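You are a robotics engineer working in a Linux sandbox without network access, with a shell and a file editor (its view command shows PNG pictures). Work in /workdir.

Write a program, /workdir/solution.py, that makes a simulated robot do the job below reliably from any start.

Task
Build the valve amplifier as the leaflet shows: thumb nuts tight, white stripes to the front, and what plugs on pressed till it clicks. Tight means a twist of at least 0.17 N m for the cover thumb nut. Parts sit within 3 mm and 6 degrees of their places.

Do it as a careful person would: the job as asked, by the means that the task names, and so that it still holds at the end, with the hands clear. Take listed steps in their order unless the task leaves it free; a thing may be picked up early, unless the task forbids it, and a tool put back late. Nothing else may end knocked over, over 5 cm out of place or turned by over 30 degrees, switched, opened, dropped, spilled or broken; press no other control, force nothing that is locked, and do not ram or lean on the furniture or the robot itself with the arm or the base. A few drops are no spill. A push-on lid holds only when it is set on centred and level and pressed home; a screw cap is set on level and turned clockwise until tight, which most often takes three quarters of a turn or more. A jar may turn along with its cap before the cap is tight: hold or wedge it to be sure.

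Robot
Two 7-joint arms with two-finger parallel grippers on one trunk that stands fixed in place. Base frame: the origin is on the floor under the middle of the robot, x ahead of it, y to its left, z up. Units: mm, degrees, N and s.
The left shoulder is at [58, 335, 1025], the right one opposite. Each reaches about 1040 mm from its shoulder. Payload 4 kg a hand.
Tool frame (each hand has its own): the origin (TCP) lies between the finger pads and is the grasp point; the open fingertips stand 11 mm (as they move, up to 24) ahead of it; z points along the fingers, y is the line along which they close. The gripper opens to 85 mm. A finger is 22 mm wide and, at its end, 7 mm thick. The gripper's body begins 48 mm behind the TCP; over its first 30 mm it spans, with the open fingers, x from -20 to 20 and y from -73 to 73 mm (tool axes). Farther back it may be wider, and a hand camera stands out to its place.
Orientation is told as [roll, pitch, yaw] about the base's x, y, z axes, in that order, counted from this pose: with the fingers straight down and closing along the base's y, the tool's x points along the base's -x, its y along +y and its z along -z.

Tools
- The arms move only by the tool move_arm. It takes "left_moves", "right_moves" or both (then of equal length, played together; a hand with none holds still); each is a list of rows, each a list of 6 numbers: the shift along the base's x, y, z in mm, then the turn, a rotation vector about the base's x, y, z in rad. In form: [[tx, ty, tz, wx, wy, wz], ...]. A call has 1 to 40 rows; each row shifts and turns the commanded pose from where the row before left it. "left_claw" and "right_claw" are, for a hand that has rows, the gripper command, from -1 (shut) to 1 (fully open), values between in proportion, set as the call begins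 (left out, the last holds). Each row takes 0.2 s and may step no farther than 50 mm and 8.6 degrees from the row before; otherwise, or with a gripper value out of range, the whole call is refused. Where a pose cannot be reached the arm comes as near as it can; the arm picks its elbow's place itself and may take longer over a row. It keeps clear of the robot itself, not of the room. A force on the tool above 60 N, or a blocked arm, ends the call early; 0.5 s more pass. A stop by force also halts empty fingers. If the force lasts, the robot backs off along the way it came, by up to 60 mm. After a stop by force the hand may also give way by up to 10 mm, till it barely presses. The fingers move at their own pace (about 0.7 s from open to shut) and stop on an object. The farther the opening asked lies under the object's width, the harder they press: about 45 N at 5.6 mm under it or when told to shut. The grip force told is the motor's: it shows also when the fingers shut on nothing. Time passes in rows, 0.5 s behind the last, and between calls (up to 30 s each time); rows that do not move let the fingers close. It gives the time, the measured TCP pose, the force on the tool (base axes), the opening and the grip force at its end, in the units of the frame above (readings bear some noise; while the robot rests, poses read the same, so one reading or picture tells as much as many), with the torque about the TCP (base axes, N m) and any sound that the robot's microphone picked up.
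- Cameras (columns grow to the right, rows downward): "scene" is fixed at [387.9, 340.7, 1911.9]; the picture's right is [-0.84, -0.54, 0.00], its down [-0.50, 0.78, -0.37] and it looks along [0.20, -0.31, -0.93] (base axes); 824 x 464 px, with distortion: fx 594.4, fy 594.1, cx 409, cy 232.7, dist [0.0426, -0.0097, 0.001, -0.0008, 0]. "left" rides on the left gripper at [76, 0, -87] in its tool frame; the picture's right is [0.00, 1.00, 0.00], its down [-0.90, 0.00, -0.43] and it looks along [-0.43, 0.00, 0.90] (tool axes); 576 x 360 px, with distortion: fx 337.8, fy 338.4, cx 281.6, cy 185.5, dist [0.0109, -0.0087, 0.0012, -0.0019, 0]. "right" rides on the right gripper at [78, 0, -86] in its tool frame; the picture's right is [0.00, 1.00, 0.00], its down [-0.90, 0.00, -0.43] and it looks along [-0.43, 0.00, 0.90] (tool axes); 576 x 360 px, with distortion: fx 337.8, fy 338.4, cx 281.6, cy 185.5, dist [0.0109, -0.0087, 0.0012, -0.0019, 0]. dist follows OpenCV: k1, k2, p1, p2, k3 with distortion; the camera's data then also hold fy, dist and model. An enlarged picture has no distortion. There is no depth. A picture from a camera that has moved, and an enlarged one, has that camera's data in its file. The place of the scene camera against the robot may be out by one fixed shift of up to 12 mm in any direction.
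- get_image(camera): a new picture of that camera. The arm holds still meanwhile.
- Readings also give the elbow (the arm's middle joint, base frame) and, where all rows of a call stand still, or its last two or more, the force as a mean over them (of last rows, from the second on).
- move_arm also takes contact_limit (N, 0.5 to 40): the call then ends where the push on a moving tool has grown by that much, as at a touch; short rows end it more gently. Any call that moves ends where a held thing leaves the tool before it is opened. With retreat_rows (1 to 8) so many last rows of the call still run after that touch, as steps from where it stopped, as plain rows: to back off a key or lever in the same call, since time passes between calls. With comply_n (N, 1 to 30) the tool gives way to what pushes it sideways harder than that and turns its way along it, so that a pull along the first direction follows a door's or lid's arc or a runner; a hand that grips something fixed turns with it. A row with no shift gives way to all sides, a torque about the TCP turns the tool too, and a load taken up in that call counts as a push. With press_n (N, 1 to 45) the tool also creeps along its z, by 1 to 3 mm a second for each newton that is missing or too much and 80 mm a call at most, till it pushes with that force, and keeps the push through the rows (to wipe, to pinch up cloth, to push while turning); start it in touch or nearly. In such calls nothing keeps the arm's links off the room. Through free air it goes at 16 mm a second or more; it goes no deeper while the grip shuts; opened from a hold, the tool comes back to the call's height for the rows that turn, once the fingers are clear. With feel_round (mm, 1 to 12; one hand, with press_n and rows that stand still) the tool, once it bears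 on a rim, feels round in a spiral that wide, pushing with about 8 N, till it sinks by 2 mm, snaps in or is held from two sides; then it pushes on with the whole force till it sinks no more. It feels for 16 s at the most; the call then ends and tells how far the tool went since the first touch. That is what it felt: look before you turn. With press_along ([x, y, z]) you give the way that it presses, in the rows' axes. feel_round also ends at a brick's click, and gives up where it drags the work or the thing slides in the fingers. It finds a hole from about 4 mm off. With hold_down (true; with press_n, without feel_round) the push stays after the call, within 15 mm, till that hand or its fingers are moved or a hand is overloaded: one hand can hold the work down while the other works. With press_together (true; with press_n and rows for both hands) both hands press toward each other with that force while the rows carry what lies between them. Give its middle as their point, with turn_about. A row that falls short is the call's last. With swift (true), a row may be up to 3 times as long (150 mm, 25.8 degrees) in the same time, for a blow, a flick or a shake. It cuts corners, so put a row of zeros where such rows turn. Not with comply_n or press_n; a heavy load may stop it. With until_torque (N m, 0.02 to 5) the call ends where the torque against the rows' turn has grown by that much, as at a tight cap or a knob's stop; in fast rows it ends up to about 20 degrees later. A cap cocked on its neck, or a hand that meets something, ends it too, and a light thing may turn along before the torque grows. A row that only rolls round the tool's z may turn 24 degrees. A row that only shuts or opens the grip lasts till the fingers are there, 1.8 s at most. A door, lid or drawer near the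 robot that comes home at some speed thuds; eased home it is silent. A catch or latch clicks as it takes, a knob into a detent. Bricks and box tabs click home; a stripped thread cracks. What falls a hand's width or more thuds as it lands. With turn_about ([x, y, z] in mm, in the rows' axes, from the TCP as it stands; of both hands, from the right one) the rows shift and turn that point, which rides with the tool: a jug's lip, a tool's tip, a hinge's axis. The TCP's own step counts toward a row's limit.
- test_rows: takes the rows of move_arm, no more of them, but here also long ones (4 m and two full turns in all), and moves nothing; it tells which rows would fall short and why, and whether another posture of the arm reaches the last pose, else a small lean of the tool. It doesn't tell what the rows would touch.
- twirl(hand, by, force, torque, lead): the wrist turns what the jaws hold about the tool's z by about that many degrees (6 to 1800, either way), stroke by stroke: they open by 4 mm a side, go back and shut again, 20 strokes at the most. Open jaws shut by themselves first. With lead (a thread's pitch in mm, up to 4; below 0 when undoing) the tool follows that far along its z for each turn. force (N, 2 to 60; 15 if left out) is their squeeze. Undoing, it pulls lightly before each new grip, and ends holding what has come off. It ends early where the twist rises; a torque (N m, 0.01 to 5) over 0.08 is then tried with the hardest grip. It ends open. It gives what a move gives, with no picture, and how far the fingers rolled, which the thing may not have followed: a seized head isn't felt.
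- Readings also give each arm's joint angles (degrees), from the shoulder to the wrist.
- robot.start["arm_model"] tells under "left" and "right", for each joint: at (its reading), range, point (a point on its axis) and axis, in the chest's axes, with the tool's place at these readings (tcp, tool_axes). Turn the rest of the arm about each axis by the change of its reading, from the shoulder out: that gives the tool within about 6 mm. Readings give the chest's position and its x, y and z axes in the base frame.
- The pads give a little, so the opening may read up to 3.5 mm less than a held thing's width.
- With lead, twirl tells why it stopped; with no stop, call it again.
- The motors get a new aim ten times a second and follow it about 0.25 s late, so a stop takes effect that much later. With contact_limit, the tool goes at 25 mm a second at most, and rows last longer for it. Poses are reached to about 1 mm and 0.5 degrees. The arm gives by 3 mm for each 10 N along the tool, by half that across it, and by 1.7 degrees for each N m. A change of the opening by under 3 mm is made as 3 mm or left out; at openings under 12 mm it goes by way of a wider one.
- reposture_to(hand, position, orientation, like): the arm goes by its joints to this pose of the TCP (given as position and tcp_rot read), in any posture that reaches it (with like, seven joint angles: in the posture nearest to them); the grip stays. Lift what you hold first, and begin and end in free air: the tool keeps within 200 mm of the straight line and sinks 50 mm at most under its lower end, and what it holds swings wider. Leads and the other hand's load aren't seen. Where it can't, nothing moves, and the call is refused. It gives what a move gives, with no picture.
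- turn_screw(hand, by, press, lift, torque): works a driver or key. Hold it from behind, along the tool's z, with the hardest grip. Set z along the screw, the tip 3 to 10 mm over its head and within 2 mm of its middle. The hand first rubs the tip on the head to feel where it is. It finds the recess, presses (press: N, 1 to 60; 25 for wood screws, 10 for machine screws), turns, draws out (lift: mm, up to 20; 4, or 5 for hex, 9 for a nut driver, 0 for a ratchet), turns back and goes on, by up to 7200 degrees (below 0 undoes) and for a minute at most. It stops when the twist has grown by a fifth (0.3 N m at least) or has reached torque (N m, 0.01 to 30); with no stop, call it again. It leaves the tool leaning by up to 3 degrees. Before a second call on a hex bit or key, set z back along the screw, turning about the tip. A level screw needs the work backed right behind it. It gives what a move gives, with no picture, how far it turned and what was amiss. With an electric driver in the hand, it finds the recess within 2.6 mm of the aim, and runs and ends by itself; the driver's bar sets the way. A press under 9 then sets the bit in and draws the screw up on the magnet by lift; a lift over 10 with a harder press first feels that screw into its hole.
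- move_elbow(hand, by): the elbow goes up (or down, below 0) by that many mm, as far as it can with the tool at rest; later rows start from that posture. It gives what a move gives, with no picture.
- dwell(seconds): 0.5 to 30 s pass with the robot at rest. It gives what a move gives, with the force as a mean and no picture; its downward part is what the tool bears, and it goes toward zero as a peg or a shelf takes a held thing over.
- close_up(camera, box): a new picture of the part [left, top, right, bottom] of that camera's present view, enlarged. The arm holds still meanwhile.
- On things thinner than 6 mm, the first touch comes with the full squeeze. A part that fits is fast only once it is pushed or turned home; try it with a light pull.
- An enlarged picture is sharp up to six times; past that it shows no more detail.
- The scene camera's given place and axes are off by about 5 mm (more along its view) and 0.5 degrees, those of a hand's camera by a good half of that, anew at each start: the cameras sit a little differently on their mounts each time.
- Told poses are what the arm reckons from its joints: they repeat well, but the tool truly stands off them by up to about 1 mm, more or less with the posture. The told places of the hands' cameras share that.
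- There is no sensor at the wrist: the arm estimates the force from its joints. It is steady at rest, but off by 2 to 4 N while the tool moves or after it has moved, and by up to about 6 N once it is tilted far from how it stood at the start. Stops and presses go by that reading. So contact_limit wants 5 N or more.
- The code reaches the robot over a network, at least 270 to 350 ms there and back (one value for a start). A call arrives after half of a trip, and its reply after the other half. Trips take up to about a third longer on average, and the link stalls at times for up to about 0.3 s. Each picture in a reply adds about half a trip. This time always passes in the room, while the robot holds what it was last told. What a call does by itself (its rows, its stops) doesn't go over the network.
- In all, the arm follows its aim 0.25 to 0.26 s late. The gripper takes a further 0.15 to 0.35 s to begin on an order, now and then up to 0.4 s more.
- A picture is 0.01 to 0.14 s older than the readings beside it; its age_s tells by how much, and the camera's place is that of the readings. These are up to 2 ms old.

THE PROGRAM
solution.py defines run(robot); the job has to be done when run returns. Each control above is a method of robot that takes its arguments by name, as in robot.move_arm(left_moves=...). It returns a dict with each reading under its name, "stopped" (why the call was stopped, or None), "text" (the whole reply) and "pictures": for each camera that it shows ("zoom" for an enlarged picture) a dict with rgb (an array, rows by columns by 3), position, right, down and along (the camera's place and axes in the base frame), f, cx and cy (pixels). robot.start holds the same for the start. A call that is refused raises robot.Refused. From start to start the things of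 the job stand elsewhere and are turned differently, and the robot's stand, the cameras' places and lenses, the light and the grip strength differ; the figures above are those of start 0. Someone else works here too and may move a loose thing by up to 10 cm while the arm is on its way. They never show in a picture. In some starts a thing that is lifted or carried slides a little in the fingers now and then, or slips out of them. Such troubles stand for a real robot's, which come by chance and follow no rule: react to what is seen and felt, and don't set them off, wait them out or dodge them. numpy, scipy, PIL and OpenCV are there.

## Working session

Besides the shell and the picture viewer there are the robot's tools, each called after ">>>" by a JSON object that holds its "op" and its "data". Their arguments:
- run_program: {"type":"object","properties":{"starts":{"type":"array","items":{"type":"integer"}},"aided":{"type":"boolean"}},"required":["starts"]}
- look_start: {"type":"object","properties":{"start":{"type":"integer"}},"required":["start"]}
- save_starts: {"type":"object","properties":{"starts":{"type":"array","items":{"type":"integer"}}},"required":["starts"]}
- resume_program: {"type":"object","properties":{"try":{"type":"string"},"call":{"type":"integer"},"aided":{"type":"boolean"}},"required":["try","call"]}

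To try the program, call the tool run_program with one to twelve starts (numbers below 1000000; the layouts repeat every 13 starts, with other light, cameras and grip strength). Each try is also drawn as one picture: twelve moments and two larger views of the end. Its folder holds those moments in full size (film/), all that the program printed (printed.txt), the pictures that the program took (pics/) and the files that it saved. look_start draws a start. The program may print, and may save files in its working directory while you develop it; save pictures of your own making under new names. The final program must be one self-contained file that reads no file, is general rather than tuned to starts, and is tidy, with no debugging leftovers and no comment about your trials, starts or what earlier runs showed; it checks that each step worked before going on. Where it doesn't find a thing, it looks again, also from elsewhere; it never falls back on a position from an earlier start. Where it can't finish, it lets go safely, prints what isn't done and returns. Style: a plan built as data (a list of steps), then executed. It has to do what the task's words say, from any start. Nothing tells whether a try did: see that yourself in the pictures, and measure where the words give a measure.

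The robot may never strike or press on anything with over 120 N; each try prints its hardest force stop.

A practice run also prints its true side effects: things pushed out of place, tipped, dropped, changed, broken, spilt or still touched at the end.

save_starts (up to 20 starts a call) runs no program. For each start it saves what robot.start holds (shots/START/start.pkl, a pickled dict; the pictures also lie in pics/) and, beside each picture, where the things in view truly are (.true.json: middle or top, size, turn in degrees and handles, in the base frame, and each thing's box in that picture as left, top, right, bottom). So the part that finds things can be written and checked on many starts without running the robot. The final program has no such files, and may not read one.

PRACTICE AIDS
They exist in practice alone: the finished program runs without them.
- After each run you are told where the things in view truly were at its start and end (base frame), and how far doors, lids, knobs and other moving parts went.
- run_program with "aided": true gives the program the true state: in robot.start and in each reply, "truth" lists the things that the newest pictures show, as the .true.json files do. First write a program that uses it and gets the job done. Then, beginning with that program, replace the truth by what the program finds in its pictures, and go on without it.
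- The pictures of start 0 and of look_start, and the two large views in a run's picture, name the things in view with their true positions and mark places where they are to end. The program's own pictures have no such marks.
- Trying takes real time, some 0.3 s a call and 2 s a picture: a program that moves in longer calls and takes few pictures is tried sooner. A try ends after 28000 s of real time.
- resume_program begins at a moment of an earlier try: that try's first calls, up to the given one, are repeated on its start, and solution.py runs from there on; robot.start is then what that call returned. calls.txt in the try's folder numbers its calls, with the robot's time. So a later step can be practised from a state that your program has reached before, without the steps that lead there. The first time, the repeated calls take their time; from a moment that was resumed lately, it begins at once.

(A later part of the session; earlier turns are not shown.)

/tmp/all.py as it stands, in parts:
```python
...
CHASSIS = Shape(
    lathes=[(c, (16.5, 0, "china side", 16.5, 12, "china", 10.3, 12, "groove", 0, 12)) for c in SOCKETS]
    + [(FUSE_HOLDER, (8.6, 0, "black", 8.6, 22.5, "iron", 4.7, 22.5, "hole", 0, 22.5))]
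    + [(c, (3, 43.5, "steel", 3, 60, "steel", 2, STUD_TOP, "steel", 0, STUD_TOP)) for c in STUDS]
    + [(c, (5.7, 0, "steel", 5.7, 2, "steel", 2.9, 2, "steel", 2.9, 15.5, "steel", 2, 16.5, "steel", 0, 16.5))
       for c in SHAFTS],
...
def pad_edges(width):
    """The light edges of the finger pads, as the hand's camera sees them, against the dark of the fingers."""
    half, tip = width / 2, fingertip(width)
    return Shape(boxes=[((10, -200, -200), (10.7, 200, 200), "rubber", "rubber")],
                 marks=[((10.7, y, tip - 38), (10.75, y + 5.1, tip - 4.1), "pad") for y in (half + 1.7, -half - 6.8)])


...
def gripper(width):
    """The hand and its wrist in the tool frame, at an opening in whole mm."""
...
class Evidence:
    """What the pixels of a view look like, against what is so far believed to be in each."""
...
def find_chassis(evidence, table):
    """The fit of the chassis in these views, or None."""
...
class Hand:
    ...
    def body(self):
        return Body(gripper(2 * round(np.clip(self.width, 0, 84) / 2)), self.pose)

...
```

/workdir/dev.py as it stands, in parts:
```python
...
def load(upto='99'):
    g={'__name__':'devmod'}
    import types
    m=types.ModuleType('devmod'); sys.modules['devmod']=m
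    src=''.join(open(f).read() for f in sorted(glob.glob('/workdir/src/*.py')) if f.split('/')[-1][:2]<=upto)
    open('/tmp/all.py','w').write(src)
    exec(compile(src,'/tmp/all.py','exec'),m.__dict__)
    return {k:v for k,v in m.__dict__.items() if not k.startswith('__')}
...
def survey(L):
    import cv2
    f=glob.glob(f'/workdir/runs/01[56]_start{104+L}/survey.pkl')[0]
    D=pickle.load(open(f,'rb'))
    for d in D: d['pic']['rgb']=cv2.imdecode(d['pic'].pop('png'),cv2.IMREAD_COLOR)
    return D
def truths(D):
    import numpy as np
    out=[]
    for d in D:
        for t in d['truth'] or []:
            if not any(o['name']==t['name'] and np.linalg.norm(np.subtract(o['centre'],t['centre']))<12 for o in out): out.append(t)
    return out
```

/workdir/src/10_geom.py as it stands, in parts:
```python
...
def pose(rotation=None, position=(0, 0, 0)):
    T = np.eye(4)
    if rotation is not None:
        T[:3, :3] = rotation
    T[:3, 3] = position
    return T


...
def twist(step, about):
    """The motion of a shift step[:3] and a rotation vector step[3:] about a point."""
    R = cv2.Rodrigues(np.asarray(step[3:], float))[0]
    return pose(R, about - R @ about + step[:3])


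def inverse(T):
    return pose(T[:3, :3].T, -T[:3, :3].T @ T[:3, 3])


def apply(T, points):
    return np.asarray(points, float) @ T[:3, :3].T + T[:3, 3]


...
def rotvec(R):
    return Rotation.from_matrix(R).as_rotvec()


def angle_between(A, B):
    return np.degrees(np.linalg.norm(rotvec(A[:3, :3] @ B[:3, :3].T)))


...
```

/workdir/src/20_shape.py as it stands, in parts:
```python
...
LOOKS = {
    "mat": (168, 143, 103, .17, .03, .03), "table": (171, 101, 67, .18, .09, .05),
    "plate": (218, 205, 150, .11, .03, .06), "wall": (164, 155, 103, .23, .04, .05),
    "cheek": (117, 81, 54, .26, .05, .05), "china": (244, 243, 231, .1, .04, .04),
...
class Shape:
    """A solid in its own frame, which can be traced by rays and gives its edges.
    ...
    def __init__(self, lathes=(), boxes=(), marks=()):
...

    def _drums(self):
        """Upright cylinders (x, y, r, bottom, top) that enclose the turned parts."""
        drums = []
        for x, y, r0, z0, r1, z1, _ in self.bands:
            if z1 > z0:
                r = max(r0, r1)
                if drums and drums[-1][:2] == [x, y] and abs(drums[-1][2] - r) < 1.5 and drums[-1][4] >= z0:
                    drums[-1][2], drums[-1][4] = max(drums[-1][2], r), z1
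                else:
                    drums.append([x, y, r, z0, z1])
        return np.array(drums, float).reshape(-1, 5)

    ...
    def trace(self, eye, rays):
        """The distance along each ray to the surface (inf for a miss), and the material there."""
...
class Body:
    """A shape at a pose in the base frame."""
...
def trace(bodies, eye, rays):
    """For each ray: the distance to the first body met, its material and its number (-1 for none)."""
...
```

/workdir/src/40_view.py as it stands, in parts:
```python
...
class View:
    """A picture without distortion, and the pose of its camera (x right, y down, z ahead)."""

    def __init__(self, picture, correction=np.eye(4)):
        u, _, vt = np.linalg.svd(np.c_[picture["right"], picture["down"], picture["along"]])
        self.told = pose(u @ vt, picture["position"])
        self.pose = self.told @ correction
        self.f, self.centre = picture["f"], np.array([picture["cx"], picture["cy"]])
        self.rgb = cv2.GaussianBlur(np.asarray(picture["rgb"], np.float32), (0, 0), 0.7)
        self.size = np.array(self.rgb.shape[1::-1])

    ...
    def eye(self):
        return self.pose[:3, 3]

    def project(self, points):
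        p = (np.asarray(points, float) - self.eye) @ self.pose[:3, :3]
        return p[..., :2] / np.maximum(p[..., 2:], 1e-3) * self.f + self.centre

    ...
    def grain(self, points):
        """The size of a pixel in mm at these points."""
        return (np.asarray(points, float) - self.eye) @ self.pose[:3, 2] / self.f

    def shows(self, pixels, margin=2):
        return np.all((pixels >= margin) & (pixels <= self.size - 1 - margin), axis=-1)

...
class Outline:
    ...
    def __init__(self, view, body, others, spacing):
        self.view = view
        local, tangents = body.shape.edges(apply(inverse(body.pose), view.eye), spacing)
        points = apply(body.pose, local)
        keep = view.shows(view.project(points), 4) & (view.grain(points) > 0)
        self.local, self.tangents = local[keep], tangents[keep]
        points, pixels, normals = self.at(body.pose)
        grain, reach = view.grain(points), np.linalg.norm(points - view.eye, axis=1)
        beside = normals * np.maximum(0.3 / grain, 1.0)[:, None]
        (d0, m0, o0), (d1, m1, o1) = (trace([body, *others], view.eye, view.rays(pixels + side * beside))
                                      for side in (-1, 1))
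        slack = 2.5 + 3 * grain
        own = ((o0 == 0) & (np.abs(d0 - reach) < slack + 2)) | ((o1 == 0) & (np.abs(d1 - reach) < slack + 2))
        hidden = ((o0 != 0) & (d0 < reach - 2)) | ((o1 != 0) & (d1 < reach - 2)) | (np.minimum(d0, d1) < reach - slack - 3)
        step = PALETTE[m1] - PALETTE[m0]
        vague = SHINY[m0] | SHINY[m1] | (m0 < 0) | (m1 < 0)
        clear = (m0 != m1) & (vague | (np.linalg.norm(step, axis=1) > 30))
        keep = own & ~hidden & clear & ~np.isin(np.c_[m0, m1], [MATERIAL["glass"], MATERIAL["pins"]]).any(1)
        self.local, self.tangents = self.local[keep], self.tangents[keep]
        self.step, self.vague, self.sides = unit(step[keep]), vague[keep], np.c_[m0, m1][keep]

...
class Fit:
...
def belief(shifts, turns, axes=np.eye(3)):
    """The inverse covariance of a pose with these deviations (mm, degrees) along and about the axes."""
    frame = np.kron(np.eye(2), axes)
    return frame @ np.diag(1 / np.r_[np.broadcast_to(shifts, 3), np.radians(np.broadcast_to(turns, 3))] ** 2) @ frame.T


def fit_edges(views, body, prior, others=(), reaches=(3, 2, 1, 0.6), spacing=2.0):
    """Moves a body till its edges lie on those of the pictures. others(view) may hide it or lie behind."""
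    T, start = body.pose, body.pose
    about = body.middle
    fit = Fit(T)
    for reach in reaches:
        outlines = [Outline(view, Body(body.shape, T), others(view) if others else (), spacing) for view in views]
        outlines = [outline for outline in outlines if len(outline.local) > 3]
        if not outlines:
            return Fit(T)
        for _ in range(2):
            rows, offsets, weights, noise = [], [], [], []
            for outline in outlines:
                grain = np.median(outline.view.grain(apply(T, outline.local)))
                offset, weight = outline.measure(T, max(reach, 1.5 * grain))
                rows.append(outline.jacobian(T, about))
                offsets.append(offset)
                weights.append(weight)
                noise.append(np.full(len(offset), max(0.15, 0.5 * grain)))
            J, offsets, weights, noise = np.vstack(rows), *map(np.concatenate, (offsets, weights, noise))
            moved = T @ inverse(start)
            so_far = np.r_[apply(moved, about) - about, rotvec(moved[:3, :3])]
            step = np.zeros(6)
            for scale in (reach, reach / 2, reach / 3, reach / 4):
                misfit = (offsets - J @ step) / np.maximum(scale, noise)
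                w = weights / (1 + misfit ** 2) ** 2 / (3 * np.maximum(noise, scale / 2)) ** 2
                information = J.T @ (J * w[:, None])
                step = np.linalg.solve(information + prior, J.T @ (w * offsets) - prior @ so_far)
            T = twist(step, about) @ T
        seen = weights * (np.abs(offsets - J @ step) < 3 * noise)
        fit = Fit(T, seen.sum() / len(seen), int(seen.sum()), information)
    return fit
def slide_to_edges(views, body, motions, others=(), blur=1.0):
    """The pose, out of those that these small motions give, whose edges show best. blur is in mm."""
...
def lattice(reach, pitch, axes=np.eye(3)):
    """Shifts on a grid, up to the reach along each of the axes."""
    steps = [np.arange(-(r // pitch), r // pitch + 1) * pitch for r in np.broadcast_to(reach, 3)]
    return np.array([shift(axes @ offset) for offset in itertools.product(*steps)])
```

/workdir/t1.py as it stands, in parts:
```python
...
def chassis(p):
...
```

View /workdir/view/a.png

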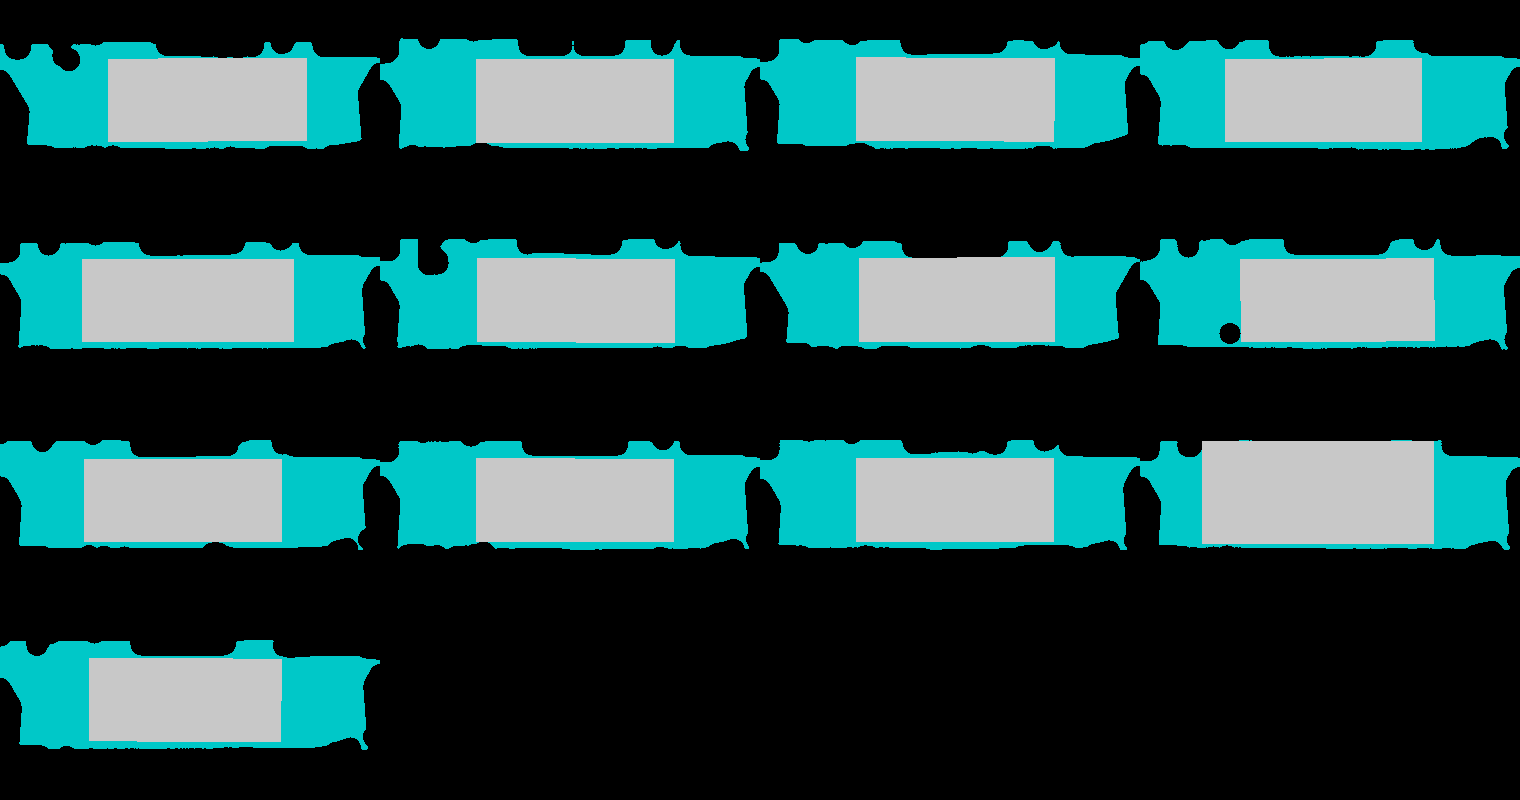

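```bash
cd /workdir && python3 - <<'E'
s=open('src/20_shape.py').read()
s=s.replace('''    "mat": (168, 143, 103, .17, .03, .03), "table": (171, 101, 67, .18, .09, .05),
''','''    "mat": (168, 143, 103, .15, .03, .03), "mat shade": (100, 82, 58, .35, .04, .05),
    "table": (171, 101, 67, .18, .08, .05), "table shade": (100, 54, 36, .35, .08, .06),
    "table glare": (212, 152, 120, .15, .06, .05),
''')
s=s.replace('''    def _drums(self):''','''    @functools.cached_property
    def plain(self):
        """The same without its marks."""
        return Shape(self.lathes, self.boxes) if self.marks else self

    def _drums(self):''')
open('src/20_shape.py','w').write(s)

s=open('src/40_view.py').read()
s=s.replace('''    def __init__(self, picture, correction=np.eye(4)):
''','''    def __init__(self, picture, correction=np.eye(4), hands=()):
        self.hands = list(hands)  # the bodies of the hands as they stood
''')
s=s.replace("trace([body, *others], view.eye","trace([body, *others, *view.hands], view.eye")
s=s.replace("others(view) may hide it or lie behind.","The others may hide it or lie behind it.")
s=s.replace("others(view) if others else (), spacing) for view in views]","others, spacing) for view in views]")
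s=s.replace('''    T, start = body.pose, body.pose
    about = body.middle
    fit = Fit(T)
''','''    T, start, about = body.pose, body.pose, body.middle
    views = [view for view in views if view.shows(view.project(about), -body.shape.radius / view.grain(about))]
    fit = Fit(T)
''')
s=s.replace('''            moved = T @ inverse(start)
            so_far = np.r_[apply(moved, about) - about, rotvec(moved[:3, :3])]
            step = np.zeros(6)
''','''            so_far, step = motion(start, T, about), np.zeros(6)
''')
open('src/40_view.py','w').write(s)
s=open('src/10_geom.py').read()
s=s.replace('''def angle_between(A, B):''','''def motion(A, B, about):
    """The shift of a point and the rotation vector that take pose A to pose B."""
    moved = B @ inverse(A)
    return np.r_[apply(moved, about) - about, rotvec(moved[:3, :3])]


def angle_between(A, B):''')
open('src/10_geom.py','w').write(s)
E
cat > t17.py <<'E'
from dev import *
G=load(); globals().update(G)
np.set_printoptions(precision=2,suppress=True,linewidth=200)
def views(L,tags='AB'):
    D=survey(L); out={}
    for n in ('left','right'):
        ds=[d for d in D if d['cam']==n]; ms=[inverse(d['pose'])@View(d['pic']).told for d in ds]
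        m=pose(Rotation.from_matrix([x[:3,:3] for x in ms]).mean().as_matrix(),np.mean([x[:3,3] for x in ms],0))
        d=[d for d in ds if d['tag']=='finger'][2]; v=View(d['pic']); v.pose=m; S=pad_edges(d['width'])
        T=slide_to_edges([v],Body(S,np.eye(4)),lattice((8,8,11),1.5,m[:3,:3]),blur=1.0)
        f=fit_edges([v],Body(S,T),belief(4,.001),reaches=(1.5,1,.5,.5),spacing=1)
        corr=inverse(m)@inverse(f.pose)@m; out[n]=[]
        for d in ds:
            v=View(d['pic'],corr); v.hands=[Body(gripper(40),v.told@inverse(m))]; v.tag=d['tag']; out[n].append(v)
    return out,truths(D)
def camera_turns(groups,chassis):
    rows=[];size=6+3*len(groups)
    H=np.zeros((size,size)); b=np.zeros(size); H[:6,:6]=belief(20,(0.03,0.03,5)); H[6:,6:]=np.eye(size-6)/np.radians(.3)**2
    for k,views in enumerate(groups):
        for v in views:
            fit=fit_edges([v],chassis,belief(6,1),reaches=(4,2.5,1.5,1),spacing=4)
            if fit.support<.4 or fit.count<60: print('   skip',fit.support,fit.count); continue
            R=v.pose[:3,:3]; J=np.zeros((6,size)); J[:,:6]=np.eye(6)
            J[:,6+3*k:9+3*k]=-np.vstack([np.cross(R.T,chassis.middle-v.hands[0].pose[:3,3]).T,R])
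            W=np.linalg.inv(np.linalg.inv(fit.information+belief(20,5))+np.linalg.inv(belief(.7,.1)))
            e=motion(chassis.pose,fit.pose,chassis.middle); H+=J.T@W@J; b+=J.T@W@e; rows.append((J,e,fit))
    x=np.linalg.solve(H,b)
    if VERB:
        for J,e,f in rows: print('    ',e*[1,1,1,57,57,57],(e-J@x)*[1,1,1,57,57,57],round(f.support,2),f.count)
    return twist(x[:6],chassis.middle)@chassis.pose,x[6:].reshape(-1,3)
VERB=0
if __name__=='__main__':
  M=pickle.load(open('data/mounts.pkl','rb'))
  for L in range(13):
    VERB=L<2
    VV,tr=views(L); groups=[[v for v in VV[n] if v.tag in 'AB'] for n in VV]
    E=[Evidence(v,v.hands) for g in groups for v in g]
    f=find_chassis(E,750); t=time.time()
    T,turns=camera_turns(groups,Body(CHASSIS,f.pose)); t=time.time()-t
    for n,w in zip(VV,turns):
        for v in VV[n]: v.pose=v.pose@twist(np.r_[0,0,0,w],apply(inverse(v.pose),v.hands[0].pose[:3,3]))
    f2=fit_edges(groups[0]+groups[1],Body(CHASSIS,T),belief(6,(.02,.02,3)),reaches=(2,1.5),spacing=5)
    close=[fit_edges([v],Body(CHASSIS,T),belief(6,1),reaches=(3,2,1,.6),spacing=4).pose[:3,3] for n in VV for v in VV[n] if v.tag=='chassis']
    print(L,f.pose[:3,3],round(f.support,2),'->',T[:3,3],round(f2.support,2),[t['centre'][:2] for t in tr if 'chassis' in t['name']],np.degrees(turns).ravel(),'close',np.mean(close,0),np.std(close,0),round(t,1))
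E
OMP_NUM_THREADS=1 python3 t17.py
```

```text
   skip 0.0 0
     [ 0.29  1.37  2.3   0.02 -0.04 -0.39] [-0.3   0.74  0.91 -0.07  0.15 -0.08] 0.78 691
     [-2.24 -0.5   2.16  0.1  -0.08 -0.22] [-0.44 -0.7   0.78  0.12 -0.29  0.13] 1.0 64
     [-1.9   1.52  1.76 -0.08  0.2  -0.34] [-0.1   1.32  0.38 -0.06 -0.01  0.  ] 0.84 753
     [-0.39 -0.38  0.81  0.07  0.16 -0.09] [ 0.17 -0.27 -0.04  0.21  0.08  0.02] 0.84 536
     [-0.51 -0.44  0.55 -0.14  0.08 -0.12] [ 0.05 -0.34 -0.31  0.    0.   -0.01] 0.83 1181
     [ 0.1   0.53  1.29  0.01  0.04 -0.02] [ 0.09 -0.2  -0.3  -0.04  0.1   0.02] 0.9 1071
     [0.09 0.56 1.69 0.25 0.07 0.01] [ 0.08 -0.18  0.1   0.21  0.13  0.06] 0.91 404
0 [633.69 -67.36 809.36] 0.71 -> [633.77 -66.99 810.77] 0.83 [[634.0, -67.0]] [ 0.2  -0.   -0.14 -0.07  0.03  0.17] close [633.95 -66.59 811.08] [0.18 0.9  0.35] 1.0
     [-2.61  2.63 -1.55  0.18  0.48  0.56] [-0.87  0.13  0.32  0.1   0.17  0.02] 0.82 999
     [ 3.03  1.02 -3.56 -1.44  0.17  0.58] [ 4.77 -1.49 -1.69 -1.52 -0.13  0.04] 0.97 236
     [ 1.12 -0.21  2.63 -1.32 -0.31  0.47] [-0.17 -0.38  1.66 -1.11 -0.05  0.03] 0.94 346
     [ 1.13  0.04  1.45 -0.17 -0.2   0.45] [-0.15 -0.13  0.48  0.05  0.07  0.01] 0.89 1188
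     [ 2.31  0.82 -2.32  0.3  -0.17  0.01] [ 2.03  0.87 -1.81  0.36 -0.15 -0.01] 0.84 349
     [ 0.17  0.17 -0.38  0.09  0.    0.05] [-0.11  0.22  0.13  0.15  0.02  0.03] 0.87 1168
     [-0.65  2.8   0.45  0.25  0.16  0.16] [-0.12  0.41  0.16  0.03  0.1   0.05] 0.88 1135
     [-0.44  3.01  1.42  0.52  0.27  0.12] [0.09 0.63 1.14 0.3  0.22 0.01] 0.92 330
1 [700.54 -20.62 811.34] 0.57 -> [699.47 -19.33 810.87] 0.86 [[700.0, -20.0]] [-0.29 -0.21  0.09  0.04  0.25 -0.2 ] close [699.5  -19.54 811.4 ] [0.35 0.13 0.15] 1.1
2 [702.68 -20.54 808.23] 0.69 -> [700.63 -19.95 810.27] 0.88 [[700.0, -20.0]] [-0.1  -0.    0.31 -0.16 -0.16 -0.1 ] close [700.02 -19.96 811.04] [0.19 0.68 0.21] 1.1
3 [699.72  29.55 811.83] 0.64 -> [699.54  30.06 810.82] 0.85 [[700.0, 30.0]] [-0.02 -0.15  0.03  0.06  0.23 -0.21] close [699.71  29.88 811.13] [0.13 0.68 0.36] 1.1
4 [698.38 -19.3  812.44] 0.72 -> [699.74 -19.48 811.06] 0.87 [[700.0, -20.0]] [-0.11 -0.03  0.25  0.08 -0.18  0.19] close [699.39 -19.3  811.48] [0.24 0.24 0.21] 1.1
5 [699.03 -21.34 808.67] 0.66 -> [699.73 -20.64 810.02] 0.75 [[700.0, -20.0]] [-0.16  0.16 -0.2   0.36  0.03 -0.15] close [699.14 -20.18 811.46] [0.36 1.01 0.21] 1.1
6 [701.03 -20.58 808.42] 0.63 -> [700.15 -21.12 811.1 ] 0.82 [[700.0, -20.0]] [-0.22 -0.34  0.14  0.13 -0.03 -0.08] close [700.08 -20.66 811.35] [0.33 0.72 0.53] 1.0
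7 [699.75 -20.37 808.51] 0.7 -> [700.66 -21.23 810.44] 0.87 [[700.0, -20.0]] [ 0.12  0.25  0.01 -0.1  -0.09  0.53] close [700.2  -20.75 811.06] [0.15 0.29 0.59] 1.1
8 [627.94  27.07 810.95] 0.63 -> [626.7   26.88 810.  ] 0.86 [[629.0, 27.0]] [ 0.31 -0.05 -0.17 -0.06  0.22 -0.24] close [627.56  26.49 810.73] [0.84 0.51 0.34] 0.9
9 [700.31 -19.27 810.26] 0.82 -> [699.75 -19.45 810.45] 0.88 [[700.0, -20.0]] [-0.05 -0.15  0.25 -0.06  0.01  0.01] close [699.79 -19.56 811.02] [0.18 0.48 0.14] 1.0
   skip 0.0 0
   skip 0.0 0
10 [675.64 -48.21 809.05] 0.64 -> [675.5  -47.65 810.38] 0.84 [[675.0, -48.0]] [-0.09  0.19 -0.13 -0.06 -0.18  0.03] close [675.19 -48.08 811.26] [0.37 0.53 0.34] 1.0
11 [701.44 -22.3  809.16] 0.68 -> [700.02 -21.3  810.12] 0.87 [[700.0, -20.0]] [-0.07  0.02  0.15  0.18  0.26  0.02] close [699.7  -20.86 810.73] [0.42 0.25 0.3 ] 1.2
12 [701.34  30.31 811.52] 0.63 -> [699.5   29.96 810.52] 0.85 [[700.0, 30.0]] [-0.26  0.09  0.15  0.16  0.03 -0.34] close [699.65  29.82 810.84] [0.23 0.27 0.13] 1.2
```

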